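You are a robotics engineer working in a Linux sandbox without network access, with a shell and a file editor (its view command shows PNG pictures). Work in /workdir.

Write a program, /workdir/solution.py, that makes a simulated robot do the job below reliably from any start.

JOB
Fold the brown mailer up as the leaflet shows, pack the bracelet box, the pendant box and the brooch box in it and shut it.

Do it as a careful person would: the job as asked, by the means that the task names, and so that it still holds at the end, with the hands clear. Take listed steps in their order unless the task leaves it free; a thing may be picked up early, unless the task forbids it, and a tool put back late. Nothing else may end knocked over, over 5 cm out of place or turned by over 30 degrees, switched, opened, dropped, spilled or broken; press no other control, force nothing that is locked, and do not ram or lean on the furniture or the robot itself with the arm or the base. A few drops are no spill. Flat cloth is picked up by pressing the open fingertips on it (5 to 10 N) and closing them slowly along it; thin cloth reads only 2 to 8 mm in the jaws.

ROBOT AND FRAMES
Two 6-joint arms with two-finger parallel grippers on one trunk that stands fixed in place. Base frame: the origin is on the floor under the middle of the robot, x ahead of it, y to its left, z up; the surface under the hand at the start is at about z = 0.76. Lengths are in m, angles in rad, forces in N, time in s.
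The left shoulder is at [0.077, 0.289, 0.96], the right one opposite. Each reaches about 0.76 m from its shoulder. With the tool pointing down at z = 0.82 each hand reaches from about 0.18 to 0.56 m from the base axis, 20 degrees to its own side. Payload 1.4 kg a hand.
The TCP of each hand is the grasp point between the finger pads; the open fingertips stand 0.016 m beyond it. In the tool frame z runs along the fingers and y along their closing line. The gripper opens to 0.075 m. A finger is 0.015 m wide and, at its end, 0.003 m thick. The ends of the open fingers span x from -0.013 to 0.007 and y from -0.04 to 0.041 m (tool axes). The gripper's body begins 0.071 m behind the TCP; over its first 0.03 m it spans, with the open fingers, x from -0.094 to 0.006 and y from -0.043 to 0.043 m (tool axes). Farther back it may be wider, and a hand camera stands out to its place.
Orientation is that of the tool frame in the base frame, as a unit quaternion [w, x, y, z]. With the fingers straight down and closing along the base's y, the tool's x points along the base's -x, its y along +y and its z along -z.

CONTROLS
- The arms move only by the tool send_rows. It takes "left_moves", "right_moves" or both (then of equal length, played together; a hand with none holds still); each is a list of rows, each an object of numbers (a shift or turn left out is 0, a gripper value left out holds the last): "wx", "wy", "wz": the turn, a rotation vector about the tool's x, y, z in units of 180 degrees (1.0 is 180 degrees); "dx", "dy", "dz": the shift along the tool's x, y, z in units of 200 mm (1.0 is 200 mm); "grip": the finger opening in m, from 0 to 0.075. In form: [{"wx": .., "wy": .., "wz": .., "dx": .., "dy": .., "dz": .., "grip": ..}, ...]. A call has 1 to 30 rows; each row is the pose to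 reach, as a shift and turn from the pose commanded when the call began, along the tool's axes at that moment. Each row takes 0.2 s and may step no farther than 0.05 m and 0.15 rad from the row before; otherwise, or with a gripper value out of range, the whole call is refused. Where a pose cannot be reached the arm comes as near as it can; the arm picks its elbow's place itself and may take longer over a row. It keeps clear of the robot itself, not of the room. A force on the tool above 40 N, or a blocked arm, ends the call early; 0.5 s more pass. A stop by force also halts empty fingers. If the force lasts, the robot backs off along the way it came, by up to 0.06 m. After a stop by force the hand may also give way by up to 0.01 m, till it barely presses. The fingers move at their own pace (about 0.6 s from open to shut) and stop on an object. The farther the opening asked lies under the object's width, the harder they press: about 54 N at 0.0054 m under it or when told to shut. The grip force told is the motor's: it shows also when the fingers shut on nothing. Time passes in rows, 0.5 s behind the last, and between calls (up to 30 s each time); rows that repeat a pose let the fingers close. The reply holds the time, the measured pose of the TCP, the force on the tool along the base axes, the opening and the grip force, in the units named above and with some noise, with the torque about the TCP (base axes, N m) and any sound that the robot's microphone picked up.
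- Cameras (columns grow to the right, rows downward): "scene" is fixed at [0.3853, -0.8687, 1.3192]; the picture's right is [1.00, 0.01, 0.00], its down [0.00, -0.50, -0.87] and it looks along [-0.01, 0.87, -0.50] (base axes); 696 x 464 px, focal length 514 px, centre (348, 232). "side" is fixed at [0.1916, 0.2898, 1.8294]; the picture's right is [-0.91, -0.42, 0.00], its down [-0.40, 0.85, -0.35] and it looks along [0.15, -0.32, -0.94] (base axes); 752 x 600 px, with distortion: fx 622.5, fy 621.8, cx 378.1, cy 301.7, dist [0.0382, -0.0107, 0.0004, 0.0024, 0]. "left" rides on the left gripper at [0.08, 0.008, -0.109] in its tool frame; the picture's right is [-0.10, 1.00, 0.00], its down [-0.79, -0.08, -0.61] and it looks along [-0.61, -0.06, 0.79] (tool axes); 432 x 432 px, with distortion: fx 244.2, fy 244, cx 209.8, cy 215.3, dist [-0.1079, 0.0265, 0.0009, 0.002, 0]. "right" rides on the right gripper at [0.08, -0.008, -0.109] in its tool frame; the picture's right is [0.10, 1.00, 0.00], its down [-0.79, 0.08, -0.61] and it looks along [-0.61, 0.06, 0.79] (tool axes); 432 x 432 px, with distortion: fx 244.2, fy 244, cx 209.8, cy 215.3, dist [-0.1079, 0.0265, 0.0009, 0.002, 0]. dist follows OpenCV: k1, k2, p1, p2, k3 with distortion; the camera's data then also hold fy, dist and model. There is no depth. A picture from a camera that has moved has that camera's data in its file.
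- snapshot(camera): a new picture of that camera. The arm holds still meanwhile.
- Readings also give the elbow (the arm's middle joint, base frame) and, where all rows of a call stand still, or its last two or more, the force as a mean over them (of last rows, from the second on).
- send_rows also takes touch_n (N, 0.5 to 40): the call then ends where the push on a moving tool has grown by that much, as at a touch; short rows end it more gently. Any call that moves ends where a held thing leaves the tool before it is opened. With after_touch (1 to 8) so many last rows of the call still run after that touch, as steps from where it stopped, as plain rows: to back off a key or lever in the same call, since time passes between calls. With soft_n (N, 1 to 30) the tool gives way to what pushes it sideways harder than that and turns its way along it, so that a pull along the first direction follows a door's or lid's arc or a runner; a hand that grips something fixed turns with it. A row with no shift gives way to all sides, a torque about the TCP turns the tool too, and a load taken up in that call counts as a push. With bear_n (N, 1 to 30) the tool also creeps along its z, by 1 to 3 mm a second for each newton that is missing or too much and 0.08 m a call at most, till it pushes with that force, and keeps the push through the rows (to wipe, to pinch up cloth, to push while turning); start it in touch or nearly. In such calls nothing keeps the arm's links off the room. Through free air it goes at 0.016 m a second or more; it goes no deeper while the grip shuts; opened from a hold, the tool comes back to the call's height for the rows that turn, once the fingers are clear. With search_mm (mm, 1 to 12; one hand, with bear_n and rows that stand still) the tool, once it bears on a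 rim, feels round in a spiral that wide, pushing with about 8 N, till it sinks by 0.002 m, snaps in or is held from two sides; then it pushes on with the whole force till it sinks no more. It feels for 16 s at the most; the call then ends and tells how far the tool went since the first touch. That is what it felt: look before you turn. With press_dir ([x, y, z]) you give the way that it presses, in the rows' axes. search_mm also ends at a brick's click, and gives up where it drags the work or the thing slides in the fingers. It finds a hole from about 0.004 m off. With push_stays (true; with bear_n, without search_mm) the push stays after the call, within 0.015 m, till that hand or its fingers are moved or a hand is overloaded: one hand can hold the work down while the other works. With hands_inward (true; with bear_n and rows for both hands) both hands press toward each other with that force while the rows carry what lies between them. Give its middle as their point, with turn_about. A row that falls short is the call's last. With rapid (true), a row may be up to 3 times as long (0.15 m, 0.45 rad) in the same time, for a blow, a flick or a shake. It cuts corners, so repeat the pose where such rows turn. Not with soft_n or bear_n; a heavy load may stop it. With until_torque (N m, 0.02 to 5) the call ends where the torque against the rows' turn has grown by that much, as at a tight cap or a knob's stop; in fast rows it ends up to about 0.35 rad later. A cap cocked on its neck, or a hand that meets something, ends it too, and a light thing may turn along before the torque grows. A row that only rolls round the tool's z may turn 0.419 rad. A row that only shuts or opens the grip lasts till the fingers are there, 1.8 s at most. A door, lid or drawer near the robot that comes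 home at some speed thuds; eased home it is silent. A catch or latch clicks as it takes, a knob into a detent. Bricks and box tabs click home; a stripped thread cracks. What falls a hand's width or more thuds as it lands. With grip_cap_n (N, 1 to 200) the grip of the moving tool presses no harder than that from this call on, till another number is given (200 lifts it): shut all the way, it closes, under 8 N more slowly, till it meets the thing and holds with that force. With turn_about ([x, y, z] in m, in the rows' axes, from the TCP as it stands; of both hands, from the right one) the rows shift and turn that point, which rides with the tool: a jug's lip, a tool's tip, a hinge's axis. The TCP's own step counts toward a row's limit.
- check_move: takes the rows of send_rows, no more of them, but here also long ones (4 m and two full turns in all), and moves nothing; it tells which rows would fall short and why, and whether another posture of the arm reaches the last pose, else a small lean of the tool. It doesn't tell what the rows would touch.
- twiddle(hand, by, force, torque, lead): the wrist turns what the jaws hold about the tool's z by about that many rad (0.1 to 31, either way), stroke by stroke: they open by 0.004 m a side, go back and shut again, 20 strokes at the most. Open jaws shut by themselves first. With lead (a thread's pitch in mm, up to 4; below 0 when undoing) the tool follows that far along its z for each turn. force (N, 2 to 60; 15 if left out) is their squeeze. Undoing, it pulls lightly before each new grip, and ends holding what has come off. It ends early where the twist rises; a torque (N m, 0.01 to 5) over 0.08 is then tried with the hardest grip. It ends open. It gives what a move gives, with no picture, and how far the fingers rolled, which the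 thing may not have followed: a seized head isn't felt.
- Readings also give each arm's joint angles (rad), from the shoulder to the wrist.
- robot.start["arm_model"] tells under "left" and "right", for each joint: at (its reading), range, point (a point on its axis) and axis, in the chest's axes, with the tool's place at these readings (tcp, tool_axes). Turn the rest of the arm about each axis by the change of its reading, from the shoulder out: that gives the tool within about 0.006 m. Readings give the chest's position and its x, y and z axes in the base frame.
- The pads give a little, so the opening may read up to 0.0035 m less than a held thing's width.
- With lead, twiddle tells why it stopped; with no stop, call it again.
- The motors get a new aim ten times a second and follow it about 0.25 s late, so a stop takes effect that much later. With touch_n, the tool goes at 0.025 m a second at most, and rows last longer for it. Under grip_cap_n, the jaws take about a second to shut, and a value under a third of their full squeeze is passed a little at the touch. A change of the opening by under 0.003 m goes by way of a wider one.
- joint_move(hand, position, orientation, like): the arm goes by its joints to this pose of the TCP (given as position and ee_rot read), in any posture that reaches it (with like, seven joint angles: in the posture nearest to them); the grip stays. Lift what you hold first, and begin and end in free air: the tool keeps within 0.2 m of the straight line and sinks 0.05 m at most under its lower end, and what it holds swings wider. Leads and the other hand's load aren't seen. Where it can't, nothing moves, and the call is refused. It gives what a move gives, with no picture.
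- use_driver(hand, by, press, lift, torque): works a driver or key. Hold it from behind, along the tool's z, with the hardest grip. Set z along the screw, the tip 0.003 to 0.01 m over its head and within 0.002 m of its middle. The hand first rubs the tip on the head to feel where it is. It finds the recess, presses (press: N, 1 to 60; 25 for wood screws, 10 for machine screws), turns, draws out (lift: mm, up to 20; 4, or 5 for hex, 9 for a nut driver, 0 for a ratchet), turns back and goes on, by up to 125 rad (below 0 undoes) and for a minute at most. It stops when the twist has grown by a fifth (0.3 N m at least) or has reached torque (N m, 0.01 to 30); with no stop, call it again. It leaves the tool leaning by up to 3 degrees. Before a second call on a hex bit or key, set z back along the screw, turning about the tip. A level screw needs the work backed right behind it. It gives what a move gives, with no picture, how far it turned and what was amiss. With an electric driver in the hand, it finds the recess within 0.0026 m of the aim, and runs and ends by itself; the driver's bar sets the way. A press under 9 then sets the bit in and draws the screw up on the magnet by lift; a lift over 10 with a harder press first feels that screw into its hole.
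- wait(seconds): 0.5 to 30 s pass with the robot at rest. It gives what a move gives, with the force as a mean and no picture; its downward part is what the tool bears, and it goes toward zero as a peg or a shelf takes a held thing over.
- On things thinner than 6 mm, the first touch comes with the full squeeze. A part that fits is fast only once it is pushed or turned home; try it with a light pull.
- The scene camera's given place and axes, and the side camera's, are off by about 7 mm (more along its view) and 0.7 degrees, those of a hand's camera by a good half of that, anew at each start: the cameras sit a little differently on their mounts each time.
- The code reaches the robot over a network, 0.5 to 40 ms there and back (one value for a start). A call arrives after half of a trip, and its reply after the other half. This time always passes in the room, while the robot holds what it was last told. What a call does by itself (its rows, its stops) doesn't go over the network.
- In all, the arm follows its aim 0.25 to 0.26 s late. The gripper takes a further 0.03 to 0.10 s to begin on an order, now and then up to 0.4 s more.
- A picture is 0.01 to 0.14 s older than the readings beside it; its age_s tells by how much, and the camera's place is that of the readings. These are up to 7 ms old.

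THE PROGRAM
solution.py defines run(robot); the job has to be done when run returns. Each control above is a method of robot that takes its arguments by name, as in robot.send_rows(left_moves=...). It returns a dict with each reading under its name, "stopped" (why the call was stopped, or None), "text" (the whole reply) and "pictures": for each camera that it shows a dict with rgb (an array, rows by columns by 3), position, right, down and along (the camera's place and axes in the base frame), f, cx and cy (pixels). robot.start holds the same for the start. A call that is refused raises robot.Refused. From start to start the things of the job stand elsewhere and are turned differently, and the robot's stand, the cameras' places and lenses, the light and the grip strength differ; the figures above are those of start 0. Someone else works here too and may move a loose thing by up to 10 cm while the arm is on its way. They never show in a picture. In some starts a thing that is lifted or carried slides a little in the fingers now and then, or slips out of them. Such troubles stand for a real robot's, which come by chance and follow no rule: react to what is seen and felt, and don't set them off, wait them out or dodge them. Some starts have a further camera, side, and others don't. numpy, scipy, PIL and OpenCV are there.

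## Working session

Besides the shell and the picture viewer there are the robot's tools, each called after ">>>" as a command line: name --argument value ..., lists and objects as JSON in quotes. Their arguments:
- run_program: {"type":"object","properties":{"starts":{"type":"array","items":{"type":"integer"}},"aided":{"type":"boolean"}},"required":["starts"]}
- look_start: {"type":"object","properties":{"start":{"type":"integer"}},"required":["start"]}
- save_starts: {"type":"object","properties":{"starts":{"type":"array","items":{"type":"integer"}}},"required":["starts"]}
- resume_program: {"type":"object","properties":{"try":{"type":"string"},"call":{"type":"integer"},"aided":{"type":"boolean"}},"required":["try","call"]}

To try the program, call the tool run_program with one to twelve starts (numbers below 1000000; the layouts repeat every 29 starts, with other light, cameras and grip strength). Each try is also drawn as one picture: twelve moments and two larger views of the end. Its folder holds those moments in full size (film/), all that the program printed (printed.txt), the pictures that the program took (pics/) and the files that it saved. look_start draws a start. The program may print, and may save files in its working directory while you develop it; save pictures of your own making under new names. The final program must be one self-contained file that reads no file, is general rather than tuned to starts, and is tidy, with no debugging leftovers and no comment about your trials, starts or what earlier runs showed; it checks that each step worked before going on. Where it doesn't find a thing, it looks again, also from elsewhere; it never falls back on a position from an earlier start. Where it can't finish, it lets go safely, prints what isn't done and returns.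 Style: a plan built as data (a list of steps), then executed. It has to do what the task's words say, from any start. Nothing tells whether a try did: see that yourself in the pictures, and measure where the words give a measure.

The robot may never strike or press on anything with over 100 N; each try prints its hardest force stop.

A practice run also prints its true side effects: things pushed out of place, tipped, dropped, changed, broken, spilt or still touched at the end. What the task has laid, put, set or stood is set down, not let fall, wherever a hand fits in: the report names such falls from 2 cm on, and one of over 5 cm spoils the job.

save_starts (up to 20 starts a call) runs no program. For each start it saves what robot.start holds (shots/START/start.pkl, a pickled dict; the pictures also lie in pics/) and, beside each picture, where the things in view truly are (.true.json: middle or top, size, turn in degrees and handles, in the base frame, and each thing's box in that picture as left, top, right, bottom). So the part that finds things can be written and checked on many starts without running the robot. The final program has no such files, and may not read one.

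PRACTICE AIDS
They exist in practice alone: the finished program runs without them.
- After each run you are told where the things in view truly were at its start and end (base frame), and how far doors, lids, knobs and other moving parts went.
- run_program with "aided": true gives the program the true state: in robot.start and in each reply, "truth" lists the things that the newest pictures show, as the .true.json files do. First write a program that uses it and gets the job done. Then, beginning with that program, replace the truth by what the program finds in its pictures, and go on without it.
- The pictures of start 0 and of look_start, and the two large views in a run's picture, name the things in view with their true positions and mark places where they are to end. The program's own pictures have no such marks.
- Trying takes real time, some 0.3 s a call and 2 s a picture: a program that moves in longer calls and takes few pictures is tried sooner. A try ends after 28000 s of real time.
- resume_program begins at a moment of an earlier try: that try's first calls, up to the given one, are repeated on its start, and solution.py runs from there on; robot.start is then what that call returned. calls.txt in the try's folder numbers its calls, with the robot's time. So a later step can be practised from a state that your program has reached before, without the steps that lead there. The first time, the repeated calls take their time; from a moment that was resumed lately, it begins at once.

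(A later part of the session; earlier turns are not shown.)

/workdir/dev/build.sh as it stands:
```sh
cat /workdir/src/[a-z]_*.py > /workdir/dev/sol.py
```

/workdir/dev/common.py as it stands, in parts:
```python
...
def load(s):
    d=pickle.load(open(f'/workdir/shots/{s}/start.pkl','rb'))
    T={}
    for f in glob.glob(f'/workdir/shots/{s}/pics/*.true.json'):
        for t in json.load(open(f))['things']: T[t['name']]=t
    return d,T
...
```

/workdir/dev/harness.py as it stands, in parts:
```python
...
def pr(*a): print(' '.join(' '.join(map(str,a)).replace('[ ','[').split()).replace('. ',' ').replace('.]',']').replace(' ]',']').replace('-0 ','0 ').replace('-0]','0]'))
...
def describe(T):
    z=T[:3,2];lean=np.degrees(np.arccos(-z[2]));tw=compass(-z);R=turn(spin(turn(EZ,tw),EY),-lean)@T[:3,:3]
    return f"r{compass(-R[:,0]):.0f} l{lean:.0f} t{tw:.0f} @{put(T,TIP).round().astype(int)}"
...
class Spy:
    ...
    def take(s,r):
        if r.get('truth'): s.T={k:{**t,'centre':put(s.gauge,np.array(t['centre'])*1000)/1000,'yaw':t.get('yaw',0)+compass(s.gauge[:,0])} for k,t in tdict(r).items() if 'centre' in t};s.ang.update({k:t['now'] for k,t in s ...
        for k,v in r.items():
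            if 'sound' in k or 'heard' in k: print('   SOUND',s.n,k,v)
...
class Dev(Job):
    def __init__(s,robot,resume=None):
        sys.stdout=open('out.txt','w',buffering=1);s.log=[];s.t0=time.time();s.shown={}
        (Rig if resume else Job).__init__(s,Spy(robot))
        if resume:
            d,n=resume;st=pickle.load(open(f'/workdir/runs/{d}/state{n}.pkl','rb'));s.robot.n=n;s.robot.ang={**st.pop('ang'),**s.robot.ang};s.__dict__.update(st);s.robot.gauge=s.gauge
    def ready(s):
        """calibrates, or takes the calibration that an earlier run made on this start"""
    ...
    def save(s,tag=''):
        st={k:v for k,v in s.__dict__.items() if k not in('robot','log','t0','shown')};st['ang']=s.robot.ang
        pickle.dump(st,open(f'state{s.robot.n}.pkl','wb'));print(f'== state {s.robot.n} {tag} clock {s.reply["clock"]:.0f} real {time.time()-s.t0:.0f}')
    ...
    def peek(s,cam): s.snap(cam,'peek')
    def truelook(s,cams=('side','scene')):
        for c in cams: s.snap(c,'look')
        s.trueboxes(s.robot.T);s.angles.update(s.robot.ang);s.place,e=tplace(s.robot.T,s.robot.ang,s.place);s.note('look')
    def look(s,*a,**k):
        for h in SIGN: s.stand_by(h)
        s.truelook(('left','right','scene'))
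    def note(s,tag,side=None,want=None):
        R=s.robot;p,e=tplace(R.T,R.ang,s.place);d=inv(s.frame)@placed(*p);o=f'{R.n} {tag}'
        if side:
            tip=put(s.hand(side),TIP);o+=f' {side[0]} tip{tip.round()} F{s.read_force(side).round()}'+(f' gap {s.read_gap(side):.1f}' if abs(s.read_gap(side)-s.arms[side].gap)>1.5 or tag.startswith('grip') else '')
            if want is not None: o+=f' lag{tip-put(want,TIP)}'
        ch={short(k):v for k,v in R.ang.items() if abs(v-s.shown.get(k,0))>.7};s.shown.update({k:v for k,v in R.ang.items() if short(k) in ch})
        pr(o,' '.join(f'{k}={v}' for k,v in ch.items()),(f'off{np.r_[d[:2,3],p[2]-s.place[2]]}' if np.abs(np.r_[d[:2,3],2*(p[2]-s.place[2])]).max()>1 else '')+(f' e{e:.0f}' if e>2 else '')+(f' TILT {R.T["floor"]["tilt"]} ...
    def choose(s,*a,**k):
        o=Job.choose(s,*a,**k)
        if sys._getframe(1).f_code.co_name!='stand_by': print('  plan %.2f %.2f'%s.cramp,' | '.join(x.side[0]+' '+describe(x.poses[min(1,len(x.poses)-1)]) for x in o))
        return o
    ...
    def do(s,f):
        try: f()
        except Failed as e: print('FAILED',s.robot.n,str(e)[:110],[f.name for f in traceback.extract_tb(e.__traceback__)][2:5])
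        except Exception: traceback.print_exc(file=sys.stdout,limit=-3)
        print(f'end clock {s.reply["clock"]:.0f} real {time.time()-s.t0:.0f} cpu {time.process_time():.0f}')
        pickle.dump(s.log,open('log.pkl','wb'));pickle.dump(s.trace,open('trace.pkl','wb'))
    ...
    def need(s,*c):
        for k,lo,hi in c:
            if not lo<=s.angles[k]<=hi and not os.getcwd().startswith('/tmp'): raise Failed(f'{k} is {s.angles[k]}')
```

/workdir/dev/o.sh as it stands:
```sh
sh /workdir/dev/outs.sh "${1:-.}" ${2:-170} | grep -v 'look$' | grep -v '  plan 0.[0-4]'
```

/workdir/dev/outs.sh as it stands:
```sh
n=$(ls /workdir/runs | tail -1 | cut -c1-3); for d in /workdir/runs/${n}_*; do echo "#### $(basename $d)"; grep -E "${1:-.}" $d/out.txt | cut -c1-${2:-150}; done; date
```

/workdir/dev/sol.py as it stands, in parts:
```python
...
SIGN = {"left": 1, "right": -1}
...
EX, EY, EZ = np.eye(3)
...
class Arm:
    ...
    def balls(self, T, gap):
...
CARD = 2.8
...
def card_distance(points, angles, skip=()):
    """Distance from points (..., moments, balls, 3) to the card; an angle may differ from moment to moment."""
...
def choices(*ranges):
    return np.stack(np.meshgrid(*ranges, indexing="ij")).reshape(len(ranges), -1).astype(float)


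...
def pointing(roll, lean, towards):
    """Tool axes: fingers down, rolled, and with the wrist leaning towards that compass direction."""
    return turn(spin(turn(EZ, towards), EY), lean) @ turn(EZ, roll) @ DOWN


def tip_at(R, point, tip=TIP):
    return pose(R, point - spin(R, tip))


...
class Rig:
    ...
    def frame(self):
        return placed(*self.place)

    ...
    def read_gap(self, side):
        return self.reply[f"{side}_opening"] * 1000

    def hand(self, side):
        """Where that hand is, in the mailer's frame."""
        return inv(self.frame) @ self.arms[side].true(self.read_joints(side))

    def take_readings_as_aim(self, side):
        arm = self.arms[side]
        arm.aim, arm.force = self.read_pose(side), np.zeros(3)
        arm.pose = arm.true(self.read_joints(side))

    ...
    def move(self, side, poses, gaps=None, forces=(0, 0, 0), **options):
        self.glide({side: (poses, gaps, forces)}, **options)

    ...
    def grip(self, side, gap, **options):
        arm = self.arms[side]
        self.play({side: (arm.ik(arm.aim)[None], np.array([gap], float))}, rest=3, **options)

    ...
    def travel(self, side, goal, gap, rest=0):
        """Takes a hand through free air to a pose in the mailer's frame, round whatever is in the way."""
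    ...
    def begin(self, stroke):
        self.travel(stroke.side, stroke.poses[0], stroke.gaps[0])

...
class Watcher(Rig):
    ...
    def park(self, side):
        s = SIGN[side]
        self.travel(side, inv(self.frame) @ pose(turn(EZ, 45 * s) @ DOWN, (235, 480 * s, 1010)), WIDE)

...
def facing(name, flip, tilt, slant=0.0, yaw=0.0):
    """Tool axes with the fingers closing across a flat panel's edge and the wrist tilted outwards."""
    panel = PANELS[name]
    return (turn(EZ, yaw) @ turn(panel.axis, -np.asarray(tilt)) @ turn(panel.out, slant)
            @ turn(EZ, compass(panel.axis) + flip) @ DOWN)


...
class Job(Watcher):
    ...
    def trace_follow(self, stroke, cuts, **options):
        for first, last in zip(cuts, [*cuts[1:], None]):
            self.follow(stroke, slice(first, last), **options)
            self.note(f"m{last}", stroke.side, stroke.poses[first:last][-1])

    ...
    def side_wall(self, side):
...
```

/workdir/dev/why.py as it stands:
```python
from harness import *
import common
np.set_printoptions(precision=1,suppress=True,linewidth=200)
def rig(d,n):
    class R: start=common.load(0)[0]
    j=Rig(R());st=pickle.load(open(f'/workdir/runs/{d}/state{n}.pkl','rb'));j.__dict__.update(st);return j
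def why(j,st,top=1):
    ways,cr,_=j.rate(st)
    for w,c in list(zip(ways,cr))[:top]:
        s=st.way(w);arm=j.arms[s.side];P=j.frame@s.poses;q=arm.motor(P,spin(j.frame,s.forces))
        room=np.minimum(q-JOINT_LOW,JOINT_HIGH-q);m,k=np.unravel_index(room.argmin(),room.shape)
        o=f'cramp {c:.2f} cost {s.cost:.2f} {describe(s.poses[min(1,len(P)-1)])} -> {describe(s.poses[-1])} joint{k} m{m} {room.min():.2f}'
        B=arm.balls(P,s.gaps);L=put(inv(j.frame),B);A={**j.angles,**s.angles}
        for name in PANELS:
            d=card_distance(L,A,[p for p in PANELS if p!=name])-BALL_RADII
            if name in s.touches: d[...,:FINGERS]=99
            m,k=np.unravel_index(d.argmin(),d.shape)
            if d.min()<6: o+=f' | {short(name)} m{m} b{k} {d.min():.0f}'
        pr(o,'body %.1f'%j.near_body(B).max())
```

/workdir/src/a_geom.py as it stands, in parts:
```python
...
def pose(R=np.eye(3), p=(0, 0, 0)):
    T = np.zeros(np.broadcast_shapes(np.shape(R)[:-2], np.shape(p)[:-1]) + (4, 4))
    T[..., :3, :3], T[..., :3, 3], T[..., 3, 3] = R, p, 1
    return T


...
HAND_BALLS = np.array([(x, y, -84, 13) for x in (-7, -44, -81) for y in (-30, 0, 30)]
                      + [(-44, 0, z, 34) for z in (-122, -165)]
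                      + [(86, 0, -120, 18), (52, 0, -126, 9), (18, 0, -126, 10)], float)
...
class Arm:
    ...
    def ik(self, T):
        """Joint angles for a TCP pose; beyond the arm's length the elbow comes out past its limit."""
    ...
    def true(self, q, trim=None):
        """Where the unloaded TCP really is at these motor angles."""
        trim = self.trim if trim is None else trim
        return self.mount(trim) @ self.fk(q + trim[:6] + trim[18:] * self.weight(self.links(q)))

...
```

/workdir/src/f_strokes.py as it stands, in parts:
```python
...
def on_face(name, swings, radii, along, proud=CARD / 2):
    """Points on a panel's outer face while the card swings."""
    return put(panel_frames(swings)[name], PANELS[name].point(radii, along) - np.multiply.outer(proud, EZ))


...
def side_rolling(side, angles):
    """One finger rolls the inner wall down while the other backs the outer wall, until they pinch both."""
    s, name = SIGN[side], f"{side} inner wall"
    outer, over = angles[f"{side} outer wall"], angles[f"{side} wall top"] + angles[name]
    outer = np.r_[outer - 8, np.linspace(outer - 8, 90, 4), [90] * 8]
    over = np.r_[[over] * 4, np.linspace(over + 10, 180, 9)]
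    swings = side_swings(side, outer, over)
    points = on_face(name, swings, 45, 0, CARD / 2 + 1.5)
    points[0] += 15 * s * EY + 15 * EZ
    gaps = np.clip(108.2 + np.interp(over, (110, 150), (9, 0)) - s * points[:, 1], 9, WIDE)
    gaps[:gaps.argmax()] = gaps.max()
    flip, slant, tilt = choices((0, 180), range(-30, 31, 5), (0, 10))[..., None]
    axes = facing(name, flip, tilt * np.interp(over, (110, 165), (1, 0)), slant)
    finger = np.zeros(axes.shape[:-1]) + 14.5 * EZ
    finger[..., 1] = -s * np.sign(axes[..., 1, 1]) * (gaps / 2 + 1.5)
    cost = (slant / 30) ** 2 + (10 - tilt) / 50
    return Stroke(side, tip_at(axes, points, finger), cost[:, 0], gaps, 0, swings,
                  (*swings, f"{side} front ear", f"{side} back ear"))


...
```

View /workdir/tmp/a.png

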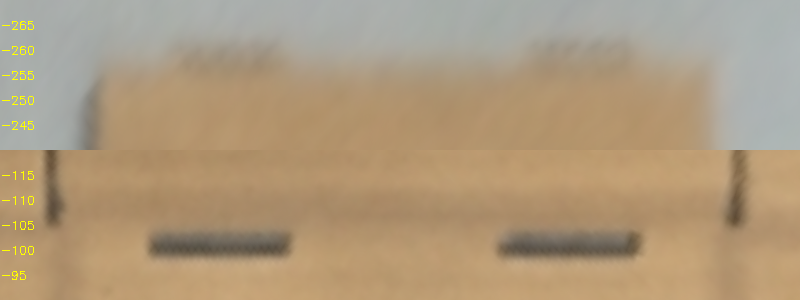

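```bash
cd /workdir; python3 - <<'E'
p='dev/harness.py';t=open(p).read()
t=t.replace("s.__dict__.update(st);s.robot.gauge=s.gauge\n","""s.__dict__.update(st);s.robot.gauge=s.gauge;s.robot.take(robot.start)
            if abs(s.reply['clock']-robot.start['clock'])>1 and robot.start['clock']>0:
                a,_=min(pickle.load(open(f'/workdir/runs/{d}/trace.pkl','rb')),key=lambda e:abs(e[1]['clock']-robot.start['clock']));s.reply=robot.start
                for h,arm in s.arms.items(): arm.aim=a[h];arm.pose=arm.true(arm.ik(a[h]));arm.gap=s.read_gap(h)
""")
open(p,'w').write(t)
p='src/a_geom.py';t=open(p).read()
t=t.replace("""                      + [(-44, 0, z, 34)""","""                      + [(x, y, -77, 6) for x in (-88, -62, -26, 0) for y in (-37, 37)]
                      + [(-44, 0, z, 34)""")
open(p,'w').write(t)
E
sh dev/build.sh
cat > solution.py <<'E'
import sys; sys.path.insert(0,'/workdir/dev')
from harness import *
def run(robot):
    j=Dev(robot,('047_start24',178))
    def f():
        h='left';j.truelook(())
        R=j.hand(h)[:3,:3];R=facing('left inner wall',0,0,-10) if R[1,1]*facing('left inner wall',0,0)[1,1]>0 else facing('left inner wall',180,0,-10)
        pr(describe(j.hand(h)),describe(pose(R)))
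        def to(y,z,g,tag,sp=10):
            j.move(h,tip_at(R,np.array([-3,y+g/2,z])),g,speed=sp,rest=2);j.note(f'{tag} y{y} z{z} g{g}',h)
        for y in (92,95,97,98,99,100,101): to(y,27,20,'a')
        to(100.2,27,9.5,'b')
        for z in (24,21,18): to(100.6,z,8.5,'c')
        to(99.5,15,12,'d')
        to(92,15,28,'e')
    j.do(f)
E
```

```text
(no output)
```

>>> resume_program --try "047_start24" --call 204 --aided true

```text
start 24: the program ran to its end; ended at 433 s after 13 calls; force stops 0; side effects: sample mailer left inner is still touched; sample mailer right back ear is still touched; picture: runs/048_start24/film.png
truly, at the start (base frame, m): brown mailer middle [0.396, 0.149, 0.761], turned -69.0 degrees; bracelet box middle [0.24, -0.19, 0.769], turned 79.0 degrees; brown mailer inside top [0.399, 0.151, 0.763], turned -69.0 degrees; pendant box middle [0.34, -0.249, 0.769], turned 52.0 degrees; brooch box middle [0.554, -0.144, 0.769], turned -35.0 degrees; brown mailer front wall middle [0.3, 0.114, 0.761], turned to 0.0 degrees (shut 90.0, open 0.0); brown mailer right front ear middle [0.349, -0.012, 0.761], turned to -0.0 degrees (shut 90.0, open 0.0); brown mailer left front ear middle [0.254, 0.241, 0.761], turned to -0.0 degrees (shut 90.0, open 0.0); brown mailer right outer wall middle [0.446, 0.015, 0.761], turned to 0.0 degrees (shut 90.0, open 0.0); brown mailer left outer wall middle [0.345, 0.284, 0.761], turned to 0.0 degrees (shut 90.0, open 0.0); brown mailer right wall top middle [0.46, -0.022, 0.761], turned to 0.0 degrees (shut 90.0, open 0.0); brown mailer left wall top middle [0.331, 0.321, 0.761], turned to 0.0 degrees (shut 90.0, open 0.0); brown mailer right inner wall middle [0.473, -0.058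, 0.761], turned to 0.0 degrees (shut 90.0, open 0.0); brown mailer back wall middle [0.491, 0.185, 0.761], turned to -0.0 degrees (shut 90.0, open 0.0); brown mailer left inner wall middle [0.318, 0.357, 0.761], turned to 0.0 degrees (shut 90.0, open 0.0); brown mailer right back ear middle [0.537, 0.058, 0.761], turned to 0.0 degrees (shut 90.0, open 0.0)
truly, at the end (base frame, m): brown mailer middle [0.434, 0.139, 0.761], turned -90.0 degrees; bracelet box middle [0.24, -0.19, 0.769], turned 79.0 degrees; brown mailer inside top [0.438, 0.139, 0.763], turned -90.0 degrees; pendant box middle [0.34, -0.249, 0.769], turned 52.0 degrees; brooch box middle [0.554, -0.144, 0.769], turned -35.0 degrees; brown mailer left outer wall middle [0.434, 0.247, 0.797], turned to 89.5 degrees (shut 90.0, open 0.0); brown mailer left inner wall middle [0.434, 0.234, 0.801], turned to 102.8 degrees (shut 90.0, open 0.0); brown mailer left front ear middle [0.397, 0.244, 0.796], turned to 89.6 degrees (shut 90.0, open 0.0); brown mailer left wall top middle [0.434, 0.244, 0.834], turned to 66.1 degrees (shut 90.0, open 0.0); brown mailer left back ear middle [0.47, 0.244, 0.795], turned to 89.6 degrees (shut 90.0, open 0.0); brown mailer front wall middle [0.367, 0.139, 0.797], turned to 88.7 degrees (shut 90.0, open 0.0); brown mailer right front ear middle [0.397, 0.034, 0.796], turned to 90.2 degrees (shut 90.0, open 0.0); brown mailer back wall middle [0.5, 0.139, 0.797], turned to 91.2 degrees (shut 90.0, open 0.0); brown mailer right back ear middle [0.47, 0.039, 0.795], turned to 99.6 degrees (shut 90.0, open 0.0); brown mailer right outer wall middle [0.434, -0.005, 0.762], turned to 0.2 degrees (shut 90.0, open 0.0); brown mailer left lid wing middle [0.529, 0.263, 0.891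], turned to 2.1 degrees (shut 90.0, open 0.0)
truly, parts that move: brown mailer front wall turns from 90 (shut) to 0 (open) degrees: 0 at the start, 0 to 92.8 on the way, 88.7 at the end; brown mailer right front ear turns from 90 (shut) to 0 (open) degrees: -0 at the start, -33.8 to 156.3 on the way, 90.2 at the end; brown mailer left front ear turns from 90 (shut) to 0 (open) degrees: -0 at the start, -30.6 to 157.3 on the way, 89.6 at the end; brown mailer right outer wall turns from 90 (shut) to 0 (open) degrees: 0 at the start, 0 to 0.3 on the way, 0.2 at the end; brown mailer left outer wall turns from 90 (shut) to 0 (open) degrees: 0 at the start, 0 to 90.1 on the way, 89.5 at the end; brown mailer right wall top turns from 90 (shut) to 0 (open) degrees: 0 at the start, 0 to 0.4 on the way, 0.4 at the end; brown mailer left wall top turns from 90 (shut) to 0 (open) degrees: 0 at the start, 0 to 73.6 on the way, 66.1 at the end; brown mailer right inner wall turns from 90 (shut) to 0 (open) degrees: 0 at the start, 0 to 0 on the way, -0 at the end
```

```bash
cd /workdir; sh dev/o.sh
```

```text
#### 048_start24
178 look fw=88.7 rfe=90.2 lfe=90.7 low=90.1 lwt=73.1 bw=91.1 liw=82.3 rbe=98.5 lbe=89.7 llw=3.5 l=-30.1
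r0 l10 t166 @[-3 95 34] r0 l10 t-180 @[ 0 0 -16]
179 a y92 z27 g20 l tip[-3 99 28] F[-1 1 -2] liw=93.9
180 a y95 z27 g20 l tip[-3 101 28] F[0 2 -1]
181 a y97 z27 g20 l tip[-2 102 28] F[0 2 -1] liw=95.7
182 a y98 z27 g20 l tip[-3 103 27] F[0 2 -1] liw=97.2
183 a y99 z27 g20 l tip[-3 104 27] F[-1 2 -1] liw=98.4
184 a y100 z27 g20 l tip[-3 105 27] F[-1 2 0]
185 a y101 z27 g20 l tip[-3 105 27] F[-1 2 0]
186 b y100.2 z27 g9.5 l tip[-3 103 27] F[1 0 -1] lfe=89.6 lwt=69.2 liw=109.5 rbe=99.3
187 c y100.6 z24 g8.5 l tip[-3 104 26] F[-2 1 -7] liw=110.8
188 c y100.6 z21 g8.5 l tip[-4 104 25] F[ 1 0 -11]
189 c y100.6 z18 g8.5 l tip[-4 104 25] F[ 1 0 -16]
190 d y99.5 z15 g12 l tip[-4 103 16] F[0 1 -1] lwt=67.2 liw=109.7 llw=2.4
191 e y92 z15 g28 l tip[-4 104 16] F[0 1 -1] lwt=66.1 liw=102.8
end clock 433 real 38 cpu 1
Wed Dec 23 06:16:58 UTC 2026
```

```bash
cd /workdir; python3 - <<'E'
p='src/f_strokes.py';t=open(p).read()
t=t.replace("points = on_face(name, swings, 45, 0, CARD / 2 + 1.5)","points = on_face(name, swings, np.interp(over, (105, 180), (26, 56)), 0, CARD / 2 + 1.5)")
t=t.replace("flip, slant, tilt = choices((0, 180), range(-30, 31, 5), (0, 10))","flip, slant, tilt = choices((0, 180), range(-30, 31, 5), (10, 20))")
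t=t.replace("(10 - tilt) / 50","(20 - tilt) / 30")
open(p,'w').write(t)
E
sh dev/build.sh
cat > solution.py <<'E'
import sys; sys.path.insert(0,'/workdir/dev')
from harness import *
def run(robot):
    j=Dev(robot,('047_start24',178))
    def f():
        h=side='left';j.truelook(())
        roll, = j.choose(side_rolling(side, j.angles))
        j.begin(roll)
        j.trace_follow(roll, (1, 5, 7,8,9,10, 11,12), speed=40)
        j.grip(side, 6);j.note("grip", side, roll.poses[-1])
        j.grip(side, 30);j.note("open", side)
    j.do(f)
E
```

```text
(no output)
```

>>> resume_program --try "047_start24" --call 200 --aided true

```text
start 24: the program ran to its end; ended at 423 s after 11 calls; force stops 0; side effects: sample mailer left inner is still touched; sample mailer left dust is still touched; sample mailer right back ear is still touched; picture: runs/049_start24/film.png
truly, at the start (base frame, m): brown mailer middle [0.396, 0.149, 0.761], turned -69.0 degrees; bracelet box middle [0.24, -0.19, 0.769], turned 79.0 degrees; brown mailer inside top [0.399, 0.151, 0.763], turned -69.0 degrees; pendant box middle [0.34, -0.249, 0.769], turned 52.0 degrees; brooch box middle [0.554, -0.144, 0.769], turned -35.0 degrees; brown mailer front wall middle [0.3, 0.114, 0.761], turned to 0.0 degrees (shut 90.0, open 0.0); brown mailer right front ear middle [0.349, -0.012, 0.761], turned to -0.0 degrees (shut 90.0, open 0.0); brown mailer left front ear middle [0.254, 0.241, 0.761], turned to -0.0 degrees (shut 90.0, open 0.0); brown mailer right outer wall middle [0.446, 0.015, 0.761], turned to 0.0 degrees (shut 90.0, open 0.0); brown mailer left outer wall middle [0.345, 0.284, 0.761], turned to 0.0 degrees (shut 90.0, open 0.0); brown mailer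 right wall top middle [0.46, -0.022, 0.761], turned to 0.0 degrees (shut 90.0, open 0.0); brown mailer left wall top middle [0.331, 0.321, 0.761], turned to 0.0 degrees (shut 90.0, open 0.0); brown mailer right inner wall middle [0.473, -0.058, 0.761], turned to 0.0 degrees (shut 90.0, open 0.0); brown mailer back wall middle [0.491, 0.185, 0.761], turned to -0.0 degrees (shut 90.0, open 0.0); brown mailer left inner wall middle [0.318, 0.357, 0.761], turned to 0.0 degrees (shut 90.0, open 0.0); brown mailer right back ear middle [0.537, 0.058, 0.761], turned to 0.0 degrees (shut 90.0, open 0.0)
truly, at the end (base frame, m): brown mailer middle [0.434, 0.138, 0.761], turned -90.0 degrees; bracelet box middle [0.24, -0.19, 0.769], turned 79.0 degrees; brown mailer inside top [0.438, 0.138, 0.763], turned -90.0 degrees; pendant box middle [0.34, -0.249, 0.769], turned 52.0 degrees; brooch box middle [0.554, -0.144, 0.769], turned -35.0 degrees; brown mailer left outer wall middle [0.434, 0.247, 0.797], turned to 89.6 degrees (shut 90.0, open 0.0); brown mailer left inner wall middle [0.434, 0.233, 0.801], turned to 102.3 degrees (shut 90.0, open 0.0); brown mailer left front ear middle [0.397, 0.243, 0.796], turned to 89.7 degrees (shut 90.0, open 0.0); brown mailer left wall top middle [0.434, 0.244, 0.834], turned to 65.5 degrees (shut 90.0, open 0.0); brown mailer left back ear middle [0.47, 0.243, 0.795], turned to 89.6 degrees (shut 90.0, open 0.0); brown mailer front wall middle [0.367, 0.138, 0.797], turned to 88.7 degrees (shut 90.0, open 0.0); brown mailer right front ear middle [0.397, 0.033, 0.796], turned to 90.1 degrees (shut 90.0, open 0.0); brown mailer back wall middle [0.5, 0.138, 0.797], turned to 91.2 degrees (shut 90.0, open 0.0); brown mailer right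 back ear middle [0.471, 0.038, 0.795], turned to 99.6 degrees (shut 90.0, open 0.0); brown mailer right outer wall middle [0.435, -0.006, 0.762], turned to 0.2 degrees (shut 90.0, open 0.0); brown mailer left lid wing middle [0.528, 0.262, 0.891], turned to 3.4 degrees (shut 90.0, open 0.0)
truly, parts that move: brown mailer front wall turns from 90 (shut) to 0 (open) degrees: 0 at the start, 0 to 92.8 on the way, 88.7 at the end; brown mailer right front ear turns from 90 (shut) to 0 (open) degrees: -0 at the start, -33.8 to 156.3 on the way, 90.1 at the end; brown mailer left front ear turns from 90 (shut) to 0 (open) degrees: -0 at the start, -30.6 to 157.3 on the way, 89.7 at the end; brown mailer right outer wall turns from 90 (shut) to 0 (open) degrees: 0 at the start, 0 to 0.3 on the way, 0.2 at the end; brown mailer left outer wall turns from 90 (shut) to 0 (open) degrees: 0 at the start, 0 to 90.3 on the way, 89.6 at the end; brown mailer right wall top turns from 90 (shut) to 0 (open) degrees: 0 at the start, 0 to 0.4 on the way, 0.4 at the end; brown mailer left wall top turns from 90 (shut) to 0 (open) degrees: 0 at the start, 0 to 69.1 on the way, 65.5 at the end; brown mailer right inner wall turns from 90 (shut) to 0 (open) degrees: 0 at the start, 0 to 0 on the way, -0 at the end
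```

```bash
cd /workdir; sh dev/o.sh
```

```text
#### 049_start24
178 look fw=88.7 rfe=90.2 lfe=90.7 low=17.5 lwt=46.8 bw=92.0 liw=18.2 rbe=96.6 lbe=89.6 llw=3.5 l=-30.1
180 m5 l tip[-3 103 77] F[-1 -1 0] lag[0 2.3 -0.7] low=90.0 lwt=51.7 l=-29.4
181 m7 l tip[-3 99 67] F[-1 -2 -5] lag[-0.2 1.9 2.1] lwt=65.8 liw=26.0
182 m8 l tip[-3 96 61] F[1 -1 -6] lag[0.2 1 3.7] lwt=67.2 bw=91.3 liw=37.4 rbe=97.8
183 m9 l tip[-3 90 52] F[1 1 -4] lag[0 -3.7 2.6] lwt=68.1 liw=51.2
184 m10 l tip[-3 92 43] F[-2 -1 -4] gap 33.2 lag[0 -1.3 2.1] liw=72.2
185 m11 l tip[-3 94 33] F[0 1 -1] lag[-0.2 -0.7 1.9] lwt=68.8 liw=84.5
186 m12 l tip[-3 98 24] F[0 1 -1] gap 24.4 lag[-0.1 -1 1.9] liw=96.4 rbe=98.6
187 mNone l tip[-3 105 19] F[ 2 0 -12] lag[-0.3 0 4.7] lfe=89.7 liw=111.4 rbe=99.4
188 grip l tip[-3 105 19] F[ 2 0 -12] gap 8.8 lag[-0.3 0 4.7]
189 open l tip[-2 104 20] F[0 0 -1] lwt=65.5 liw=102.3
end clock 423 real 41 cpu 1
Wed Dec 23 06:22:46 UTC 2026
```

```bash
cd /workdir; sed -i 's/(105, 180), (26, 56))/(105, 180), (38, 50))/' src/f_strokes.py; sh dev/build.sh
cat > solution.py <<'E'
import sys; sys.path.insert(0,'/workdir/dev')
from harness import *
def run(robot):
    j=Dev(robot,('047_start24',178))
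    def f():
        for h in SIGN: j.side_wall(h);j.look();j.save('side');j.need((h+' outer wall',80,100))
    j.do(f)
E
```

```text
(no output)
```

>>> resume_program --try "047_start24" --call 178 --aided true

```text
start 24: the program ran to its end; ended at 434 s after 38 calls; force stops 0; side effects: none; picture: runs/050_start24/film.png
truly, at the start (base frame, m): brown mailer middle [0.396, 0.149, 0.761], turned -69.0 degrees; bracelet box middle [0.24, -0.19, 0.769], turned 79.0 degrees; brown mailer inside top [0.399, 0.151, 0.763], turned -69.0 degrees; pendant box middle [0.34, -0.249, 0.769], turned 52.0 degrees; brooch box middle [0.554, -0.144, 0.769], turned -35.0 degrees; brown mailer front wall middle [0.3, 0.114, 0.761], turned to 0.0 degrees (shut 90.0, open 0.0); brown mailer right front ear middle [0.349, -0.012, 0.761], turned to -0.0 degrees (shut 90.0, open 0.0); brown mailer left front ear middle [0.254, 0.241, 0.761], turned to -0.0 degrees (shut 90.0, open 0.0); brown mailer right outer wall middle [0.446, 0.015, 0.761], turned to 0.0 degrees (shut 90.0, open 0.0); brown mailer left outer wall middle [0.345, 0.284, 0.761], turned to 0.0 degrees (shut 90.0, open 0.0); brown mailer right wall top middle [0.46, -0.022, 0.761], turned to 0.0 degrees (shut 90.0, open 0.0); brown mailer left wall top middle [0.331, 0.321, 0.761], turned to 0.0 degrees (shut 90.0, open 0.0); brown mailer right inner wall middle [0.473, -0.058, 0.761], turned to 0.0 degrees (shut 90.0, open 0.0); brown mailer back wall middle [0.491, 0.185, 0.761], turned to -0.0 degrees (shut 90.0, open 0.0); brown mailer left inner wall middle [0.318, 0.357, 0.761], turned to 0.0 degrees (shut 90.0, open 0.0); brown mailer right back ear middle [0.537, 0.058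, 0.761], turned to 0.0 degrees (shut 90.0, open 0.0)
truly, at the end (base frame, m): brown mailer middle [0.438, 0.136, 0.761], turned -87.0 degrees; bracelet box middle [0.24, -0.19, 0.769], turned 79.0 degrees; brown mailer inside top [0.442, 0.136, 0.763], turned -87.0 degrees; pendant box middle [0.34, -0.249, 0.769], turned 52.0 degrees; brooch box middle [0.554, -0.144, 0.769], turned -35.0 degrees; brown mailer left inner wall middle [0.433, 0.258, 0.844], turned to 35.5 degrees (shut 90.0, open 0.0); brown mailer left wall top middle [0.432, 0.288, 0.82], turned to 57.1 degrees (shut 90.0, open 0.0); brown mailer right front ear middle [0.406, 0.029, 0.796], turned to 90.1 degrees (shut 90.0, open 0.0); brown mailer left front ear middle [0.397, 0.238, 0.796], turned to 90.7 degrees (shut 90.0, open 0.0); brown mailer left outer wall middle [0.433, 0.266, 0.789], turned to 50.8 degrees (shut 90.0, open 0.0); brown mailer right inner wall middle [0.448, -0.085, 0.762], turned to -0.0 degrees (shut 90.0, open 0.0); brown mailer right wall top middle [0.446, -0.047, 0.762], turned to 0.3 degrees (shut 90.0, open 0.0); brown mailer left lid wing middle [0.527, 0.263, 0.891], turned to 3.5 degrees (shut 90.0, open 0.0); brown mailer right outer wall middle [0.445, -0.008, 0.762], turned to 0.1 degrees (shut 90.0, open 0.0); brown mailer right lid wing middle [0.54, 0.016, 0.891], turned to 0.1 degrees (shut 90.0, open 0.0); brown mailer left back ear middle [0.469, 0.243, 0.795], turned to 88.2 degrees (shut 90.0, open 0.0)
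truly, parts that move: brown mailer front wall turns from 90 (shut) to 0 (open) degrees: 0 at the start, 0 to 92.8 on the way, 88.7 at the end; brown mailer right front ear turns from 90 (shut) to 0 (open) degrees: -0 at the start, -33.8 to 156.3 on the way, 90.1 at the end; brown mailer left front ear turns from 90 (shut) to 0 (open) degrees: -0 at the start, -30.6 to 157.3 on the way, 90.7 at the end; brown mailer right outer wall turns from 90 (shut) to 0 (open) degrees: 0 at the start, 0 to 0.2 on the way, 0.1 at the end; brown mailer left outer wall turns from 90 (shut) to 0 (open) degrees: 0 at the start, 0 to 90.4 on the way, 50.8 at the end; brown mailer right wall top turns from 90 (shut) to 0 (open) degrees: 0 at the start, 0 to 0.4 on the way, 0.3 at the end; brown mailer left wall top turns from 90 (shut) to 0 (open) degrees: 0 at the start, 0 to 99 on the way, 57.1 at the end; brown mailer right inner wall turns from 90 (shut) to 0 (open) degrees: 0 at the start, 0 to 0 on the way, -0 at the end
```

```bash
cd /workdir; sh dev/o.sh
```

```text
#### 050_start24
193 nick -2.3 fw=88.7 rfe=90.2 lfe=90.8 bw=92.0 rbe=91.1 lbe=88.1 llw=3.5 l=-29.6 off[6.8 -0.9 2.6]
195 pry l tip[-8 213 66] F[1 -1 1] lag[-2.4 -10.2 3] low=16.4 lwt=7.8 liw=7.0 off[6.7 -0.9 2.6]
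196 m4 l tip[-7 143 125] F[-1 -2 0] lag[-1.1 -1.2 0.3] low=55.0 lwt=8.7 liw=7.8 off[6.6 -1.1 2.6]
197 m7 l tip[-6 53 127] F[-1 -3 -2] lag[0.1 1.1 0.3] low=90.3 lwt=22.2 liw=13.8 off[6.7 -1 2.6]
198 mNone l tip[-5 32 84] F[-1 -5 -14] lag[0.9 -0.4 8.3] low=89.4 lwt=72.9 liw=19.8 lbe=89.6 off[6.7 -1 2.6]
200 look low=30.4 lwt=33.1 liw=6.8
202 m5 l tip[-3 105 93] F[-1 -1 0] lag[-0.7 1.8 -1] low=84.3 lwt=47.7 liw=9.3
203 m8 l tip[-4 90 65] F[1 -1 -3] lag[-1.1 -0.1 2.4] low=87.1 lwt=75.8 liw=17.7
204 m11 l tip[-3 92 37] F[0 1 -4] lag[-0.5 -1.6 2.5] low=90.4 lwt=99.0 bw=91.1 liw=43.6 lbe=90.8
205 mNone l tip[-5 99 31] F[ 2 -1 -27] gap 20.0 lag[-2.1 -6.1 10.9] liw=62.4 lbe=90.1
206 grip l tip[-5 99 31] F[ 1 -2 -27] gap 20.0 lag[-2.1 -6.1 10.9]
208 open l tip[-5 100 22] F[0 1 -6] low=89.4 lwt=97.8 liw=63.9
209 look low=65.6 lwt=64.4 liw=35.8 lbe=88.9
216 look low=50.8 lwt=57.1 lbe=88.2 l=-28.8
== state 216 side clock 433 real 145
FAILED 216 left outer wall is 50.8 ['need']
end clock 433 real 145 cpu 4
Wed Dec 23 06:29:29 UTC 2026
```

```bash
cd /workdir; cat > solution.py <<'E'
import sys; sys.path.insert(0,'/workdir/dev')
from harness import *
def run(robot):
    j=Dev(robot,('050_start24',216))
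    def f():
        h='left';j.truelook(())
        R=j.hand(h)[:3,:3];R=facing('left inner wall',0,0,-10) if R[1,1]*facing('left inner wall',0,0)[1,1]>0 else facing('left inner wall',180,0,-10)
        def to(y,z,g,tag,sp=15):
            j.move(h,tip_at(R,np.array([-3,y+g/2,z])),g,speed=sp,rest=2);j.note(f'{tag} y{y} z{z} g{g} N{j.reply["left_grip_force"]}',h)
        to(66,22,50,'a');to(74,10,42,'a');to(78,7,34,'a')
        for y in (84,90,96,100): to(y,7,109.7-y,'b')
        to(92,7,28,'e')
    j.do(f)
E
cd dev; python3 - <<'E'
import pickle
for a,r in pickle.load(open('../runs/050_start24/trace.pkl','rb'))[:14]: print(r['clock'],r['left_position'],r['left_force'],r['right_position'],r['right_force'])
E
```

```text
361.4 [0.314, 0.363, 0.9682] [0.0, 0.0, 1.0] [0.4176, 0.1021, 0.8162] [-1.0, -2.2, 0.2]
363.0 [0.3139, 0.363, 0.9683] [0.1, -0.2, 0.0] [0.425, 0.1074, 0.7894] [-2.2, -0.4, 1.1]
364.1 [0.3139, 0.363, 0.9683] [0.0, 0.0, -0.2] [0.4254, 0.108, 0.7832] [-1.5, -0.4, 2.4]
365.2 [0.3139, 0.363, 0.9683] [0.7, 0.9, -0.5] [0.4257, 0.1081, 0.7828] [-1.0, 0.3, 5.0]
366.9 [0.3139, 0.363, 0.9683] [0.3, 0.5, -0.1] [0.425, 0.1035, 0.7778] [-2.3, 1.8, 13.2]
368.2 [0.3139, 0.363, 0.9683] [-0.1, -0.2, -0.3] [0.4232, 0.1059, 0.7772] [-2.0, 0.0, 17.7]
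369.4 [0.3139, 0.363, 0.9683] [1.3, 0.7, 0.2] [0.421, 0.1074, 0.7771] [-1.4, -2.6, 18.5]
371.7 [0.433, 0.3787, 0.8162] [-1.9, -0.3, -0.8] [0.4211, 0.1074, 0.7772] [-1.6, -1.4, 18.0]
373.2 [0.4332, 0.3788, 0.7869] [0.0, -0.4, 0.2] [0.4211, 0.1075, 0.7772] [0.1, -1.9, 18.9]
374.3 [0.4338, 0.3789, 0.7817] [-0.2, -0.1, -0.1] [0.4211, 0.1075, 0.7772] [-0.4, -1.4, 18.9]
375.4 [0.434, 0.3787, 0.7797] [0.1, -0.2, -0.4] [0.421, 0.1075, 0.7772] [-0.6, -1.7, 18.6]
376.6 [0.4331, 0.3793, 0.7786] [-0.1, -0.7, 0.0] [0.421, 0.1075, 0.7772] [-1.4, -1.8, 19.1]
377.7 [0.4334, 0.3786, 0.7779] [0.9, -0.9, 2.6] [0.4211, 0.1075, 0.7772] [-0.1, -0.6, 18.9]
379.4 [0.4329, 0.3712, 0.7779] [-0.5, 2.8, 4.7] [0.4211, 0.1075, 0.7772] [-1.6, -1.5, 19.0]
```

>>> resume_program --try "050_start24" --call 204 --aided true

```text
start 24: the program ran to its end; ended at 430 s after 9 calls; force stops 0; side effects: sample mailer is still touched; sample mailer lid is still touched; sample mailer right back ear is still touched; picture: runs/051_start24/film.png
truly, at the start (base frame, m): brown mailer middle [0.396, 0.149, 0.761], turned -69.0 degrees; bracelet box middle [0.24, -0.19, 0.769], turned 79.0 degrees; brown mailer inside top [0.399, 0.151, 0.763], turned -69.0 degrees; pendant box middle [0.34, -0.249, 0.769], turned 52.0 degrees; brooch box middle [0.554, -0.144, 0.769], turned -35.0 degrees; brown mailer front wall middle [0.3, 0.114, 0.761], turned to 0.0 degrees (shut 90.0, open 0.0); brown mailer right front ear middle [0.349, -0.012, 0.761], turned to -0.0 degrees (shut 90.0, open 0.0); brown mailer left front ear middle [0.254, 0.241, 0.761], turned to -0.0 degrees (shut 90.0, open 0.0); brown mailer right outer wall middle [0.446, 0.015, 0.761], turned to 0.0 degrees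 (shut 90.0, open 0.0); brown mailer left outer wall middle [0.345, 0.284, 0.761], turned to 0.0 degrees (shut 90.0, open 0.0); brown mailer right wall top middle [0.46, -0.022, 0.761], turned to 0.0 degrees (shut 90.0, open 0.0); brown mailer left wall top middle [0.331, 0.321, 0.761], turned to 0.0 degrees (shut 90.0, open 0.0); brown mailer right inner wall middle [0.473, -0.058, 0.761], turned to 0.0 degrees (shut 90.0, open 0.0); brown mailer back wall middle [0.491, 0.185, 0.761], turned to -0.0 degrees (shut 90.0, open 0.0); brown mailer left inner wall middle [0.318, 0.357, 0.761], turned to 0.0 degrees (shut 90.0, open 0.0); brown mailer right back ear middle [0.537, 0.058, 0.761], turned to 0.0 degrees (shut 90.0, open 0.0)
truly, at the end (base frame, m): brown mailer middle [0.434, 0.138, 0.761], turned -90.0 degrees; bracelet box middle [0.24, -0.19, 0.769], turned 79.0 degrees; brown mailer inside top [0.438, 0.138, 0.763], turned -90.0 degrees; pendant box middle [0.34, -0.249, 0.769], turned 52.0 degrees; brooch box middle [0.554, -0.144, 0.769], turned -35.0 degrees; brown mailer left outer wall middle [0.435, 0.246, 0.797], turned to 89.9 degrees (shut 90.0, open 0.0); brown mailer left inner wall middle [0.435, 0.239, 0.8], turned to 109.9 degrees (shut 90.0, open 0.0); brown mailer left front ear middle [0.398, 0.243, 0.796], turned to 89.6 degrees (shut 90.0, open 0.0); brown mailer left back ear middle [0.471, 0.243, 0.796], turned to 89.6 degrees (shut 90.0, open 0.0); brown mailer left wall top middle [0.435, 0.243, 0.834], turned to 69.1 degrees (shut 90.0, open 0.0); brown mailer front wall middle [0.367, 0.139, 0.797], turned to 88.7 degrees (shut 90.0, open 0.0); brown mailer right front ear middle [0.396, 0.034, 0.796], turned to 90.1 degrees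 (shut 90.0, open 0.0); brown mailer back wall middle [0.5, 0.138, 0.797], turned to 90.1 degrees (shut 90.0, open 0.0); brown mailer right back ear middle [0.469, 0.033, 0.796], turned to 90.6 degrees (shut 90.0, open 0.0); brown mailer right outer wall middle [0.433, -0.006, 0.762], turned to 0.1 degrees (shut 90.0, open 0.0); brown mailer left lid wing middle [0.536, 0.261, 0.888], turned to -1.1 degrees (shut 90.0, open 0.0)
truly, parts that move: brown mailer front wall turns from 90 (shut) to 0 (open) degrees: 0 at the start, 0 to 88.7 on the way, 88.7 at the end; brown mailer right front ear turns from 90 (shut) to 0 (open) degrees: -0 at the start, -0 to 90.2 on the way, 90.1 at the end; brown mailer left front ear turns from 90 (shut) to 0 (open) degrees: -0 at the start, -0 to 90.8 on the way, 89.6 at the end; brown mailer right outer wall turns from 90 (shut) to 0 (open) degrees: 0 at the start, 0 to 0.2 on the way, 0.1 at the end; brown mailer left outer wall turns from 90 (shut) to 0 (open) degrees: 0 at the start, 0 to 90.4 on the way, 89.9 at the end; brown mailer right wall top turns from 90 (shut) to 0 (open) degrees: 0 at the start, 0 to 0.4 on the way, 0.4 at the end; brown mailer left wall top turns from 90 (shut) to 0 (open) degrees: 0 at the start, 0 to 99 on the way, 69.1 at the end; brown mailer right inner wall turns from 90 (shut) to 0 (open) degrees: 0 at the start, 0 to 0 on the way, -0 at the end
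```

```bash
cd /workdir; sh dev/o.sh
```

```text
#### 051_start24
216 look fw=88.7 rfe=90.2 lfe=90.7 low=90.4 lwt=99.0 bw=91.1 liw=43.6 rbe=91.1 lbe=90.8 llw=3.5 l=-28.8
217 a y66 z22 g50 N0.5 l tip[-3 88 22] F[0 1 -1] liw=42.9
218 a y74 z10 g42 N0.3 l tip[-3 91 11] F[1 1 -3] liw=52.8 lbe=90.0 llw=-1.1
219 a y78 z7 g34 N0.4 l tip[-3 93 10] F[1 0 -4] liw=58.9 e3
220 b y84 z7 g25.700000000000003 N11.2 l tip[-3 95 9] F[2 -1 -6] low=89.7 lwt=91.8 liw=71.7 e3
221 b y90 z7 g19.700000000000003 N13.6 l tip[-3 98 9] F[1 -1 -6] gap 21.6 lwt=79.6 liw=88.8 e3
222 STOP stopped in row 4 (left hand): the held thing left the tool; the comman [-0.6, -0.6, 0.4] [-0.7, -1.2, 1.6] lfe=89.6 lwt=69.6 liw=106.7 e5
223 b y96 z7 g13.700000000000003 N0.1 l tip[-3 102 8] F[1 0 -1] e5
224 b y100 z7 g9.700000000000003 N6.2 l tip[-3 105 8] F[0 0 -5] bw=90.3 liw=109.9 e3
225 e y92 z7 g28 N0.1 l tip[-3 105 8] F[1 0 -1] e2
end clock 430 real 30 cpu 1
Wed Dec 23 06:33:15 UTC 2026
```

```bash
cd /workdir; grep plan runs/050_start24/out.txt | head -1; cd dev; python3 - <<'E'
from why import *
for a,r in pickle.load(open('../runs/051_start24/trace.pkl','rb')): print([(k,v) for k,v in r.items() if not k.startswith(('left_','right_','chest'))])
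j=rig('047_start24',178);a,r=pickle.load(open('../runs/050_start24/trace.pkl','rb'))[6];j.reply=r
T=j.hand('right');pr(describe(T))
C=put(T,choices((-94,6),(-43,43),(-71,)).T);pr(C.round(),card_distance(C,j.angles))
B=put(inv(j.frame),j.arms['right'].balls(j.frame@T,0.));d=card_distance(B,j.angles,('floor',))-BALL_RADII;pr(d.min(),d.argmin())
E
grep -i -E 'click|sound' ../runs/051_start24/*.txt | head
```

```text
  plan 0.14 0.27 r r-45 l15 t-140 @[  0 -30   3] | l r-0 l6 t90 @[ -6 236   3] | l r1 l21 t104 @[ -3 216  63]
[('stopped', None), ('clock', 417.9), ("left joints allow a turn about the tool's z of", [2.269, -1.92])]
[('stopped', None), ('clock', 420.3), ("left joints allow a turn about the tool's z of", [2.269, -1.92])]
[('stopped', None), ('clock', 421.6), ("left joints allow a turn about the tool's z of", [2.269, -1.92])]
[('stopped', None), ('clock', 423.3), ("left joints allow a turn about the tool's z of", [2.269, -1.92])]
[('stopped', None), ('clock', 424.6), ("left joints allow a turn about the tool's z of", [2.269, -1.92])]
[('stopped', None), ('clock', 426.9), ("left joints allow a turn about the tool's z of", [2.269, -1.92])]
[('stopped', None), ('clock', 428.1), ("left joints allow a turn about the tool's z of", [2.269, -1.92])]
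[('stopped', None), ('clock', 430.0), ("left joints allow a turn about the tool's z of", [2.269, -1.92])]
r-44 l14 t-144 @[-4 -31 -1]
[[ 18 -142 77] [ 76 -81 98] [-53 -72 73] [ 5 -12 94]] [37.5 14.4 13.7 73]
11.699417316992506 37
```

View /workdir/runs/050_start24/film.png

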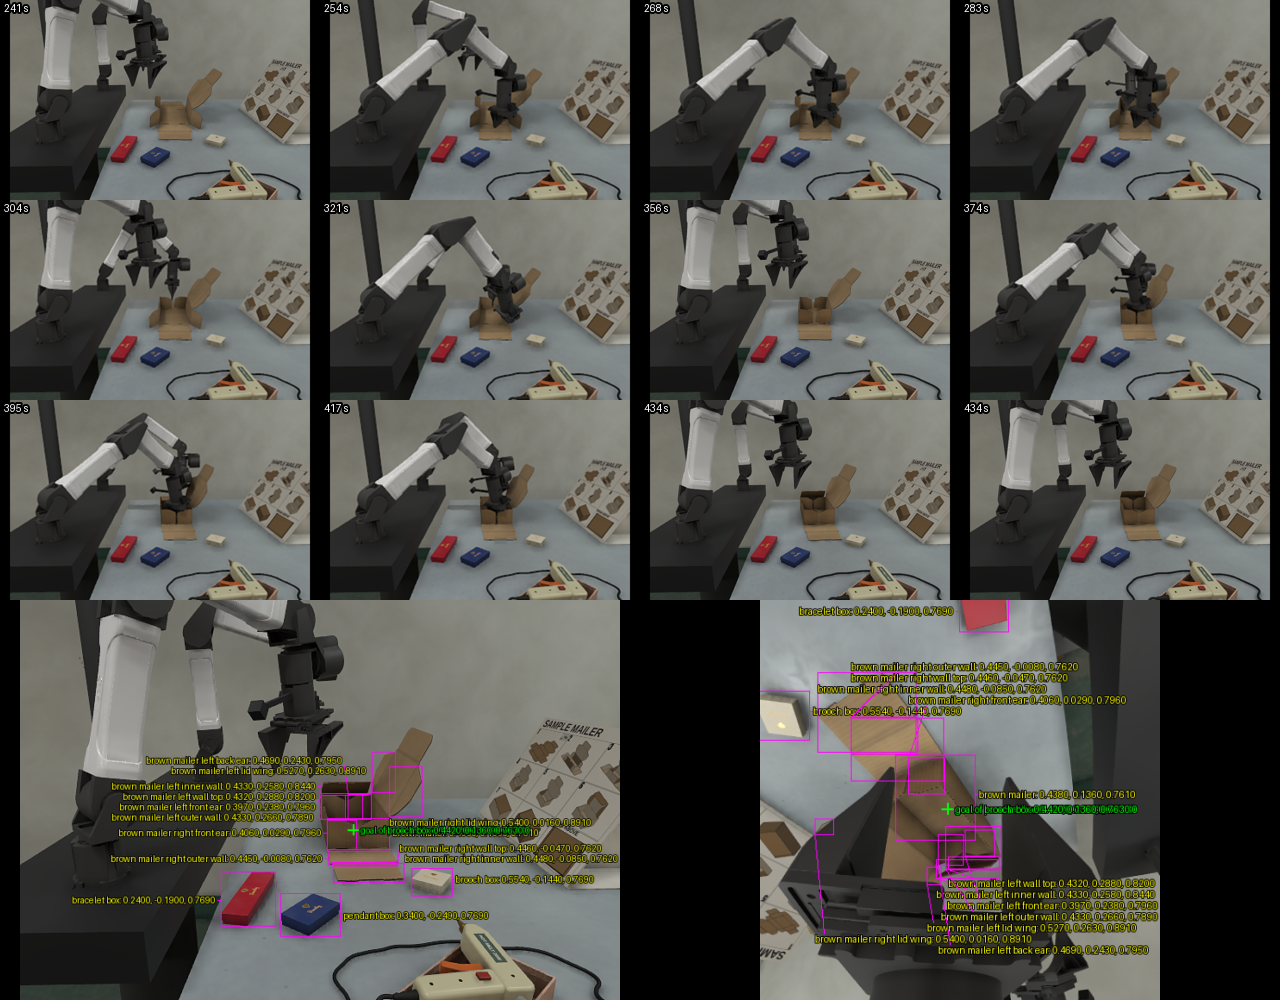

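```bash
cd /workdir; cat > solution.py <<'E'
import sys; sys.path.insert(0,'/workdir/dev')
from harness import *
def run(robot):
    j=Dev(robot,('050_start24',216))
    def f():
        print(robot.start['text'][-400:])
        for h in SIGN: j.take_readings_as_aim(h)
        j.peek('scene');h='left'
        j.grip(h,9.5);print([l for l in j.reply['text'].split('\n') if 'ound' in l or 'lick' in l]);j.note('g',h)
        j.grip(h,3);print([l for l in j.reply['text'].split('\n') if 'ound' in l or 'lick' in l]);j.note('g',h)
        j.grip(h,28);j.move(h,pose(p=110*EZ)@j.hand(h));j.note('up',h);j.peek('left')
        j.move('right',pose(p=130*EZ)@j.hand('right'));j.note('up')
        j.park('left')
        for r in (-90,0):
            j.travel('right',tip_at(pointing(r,0,0),np.array([-40,-420,90.])),0,rest=2);j.peek('scene')
    j.do(f)
E
```

```text
(no output)
```

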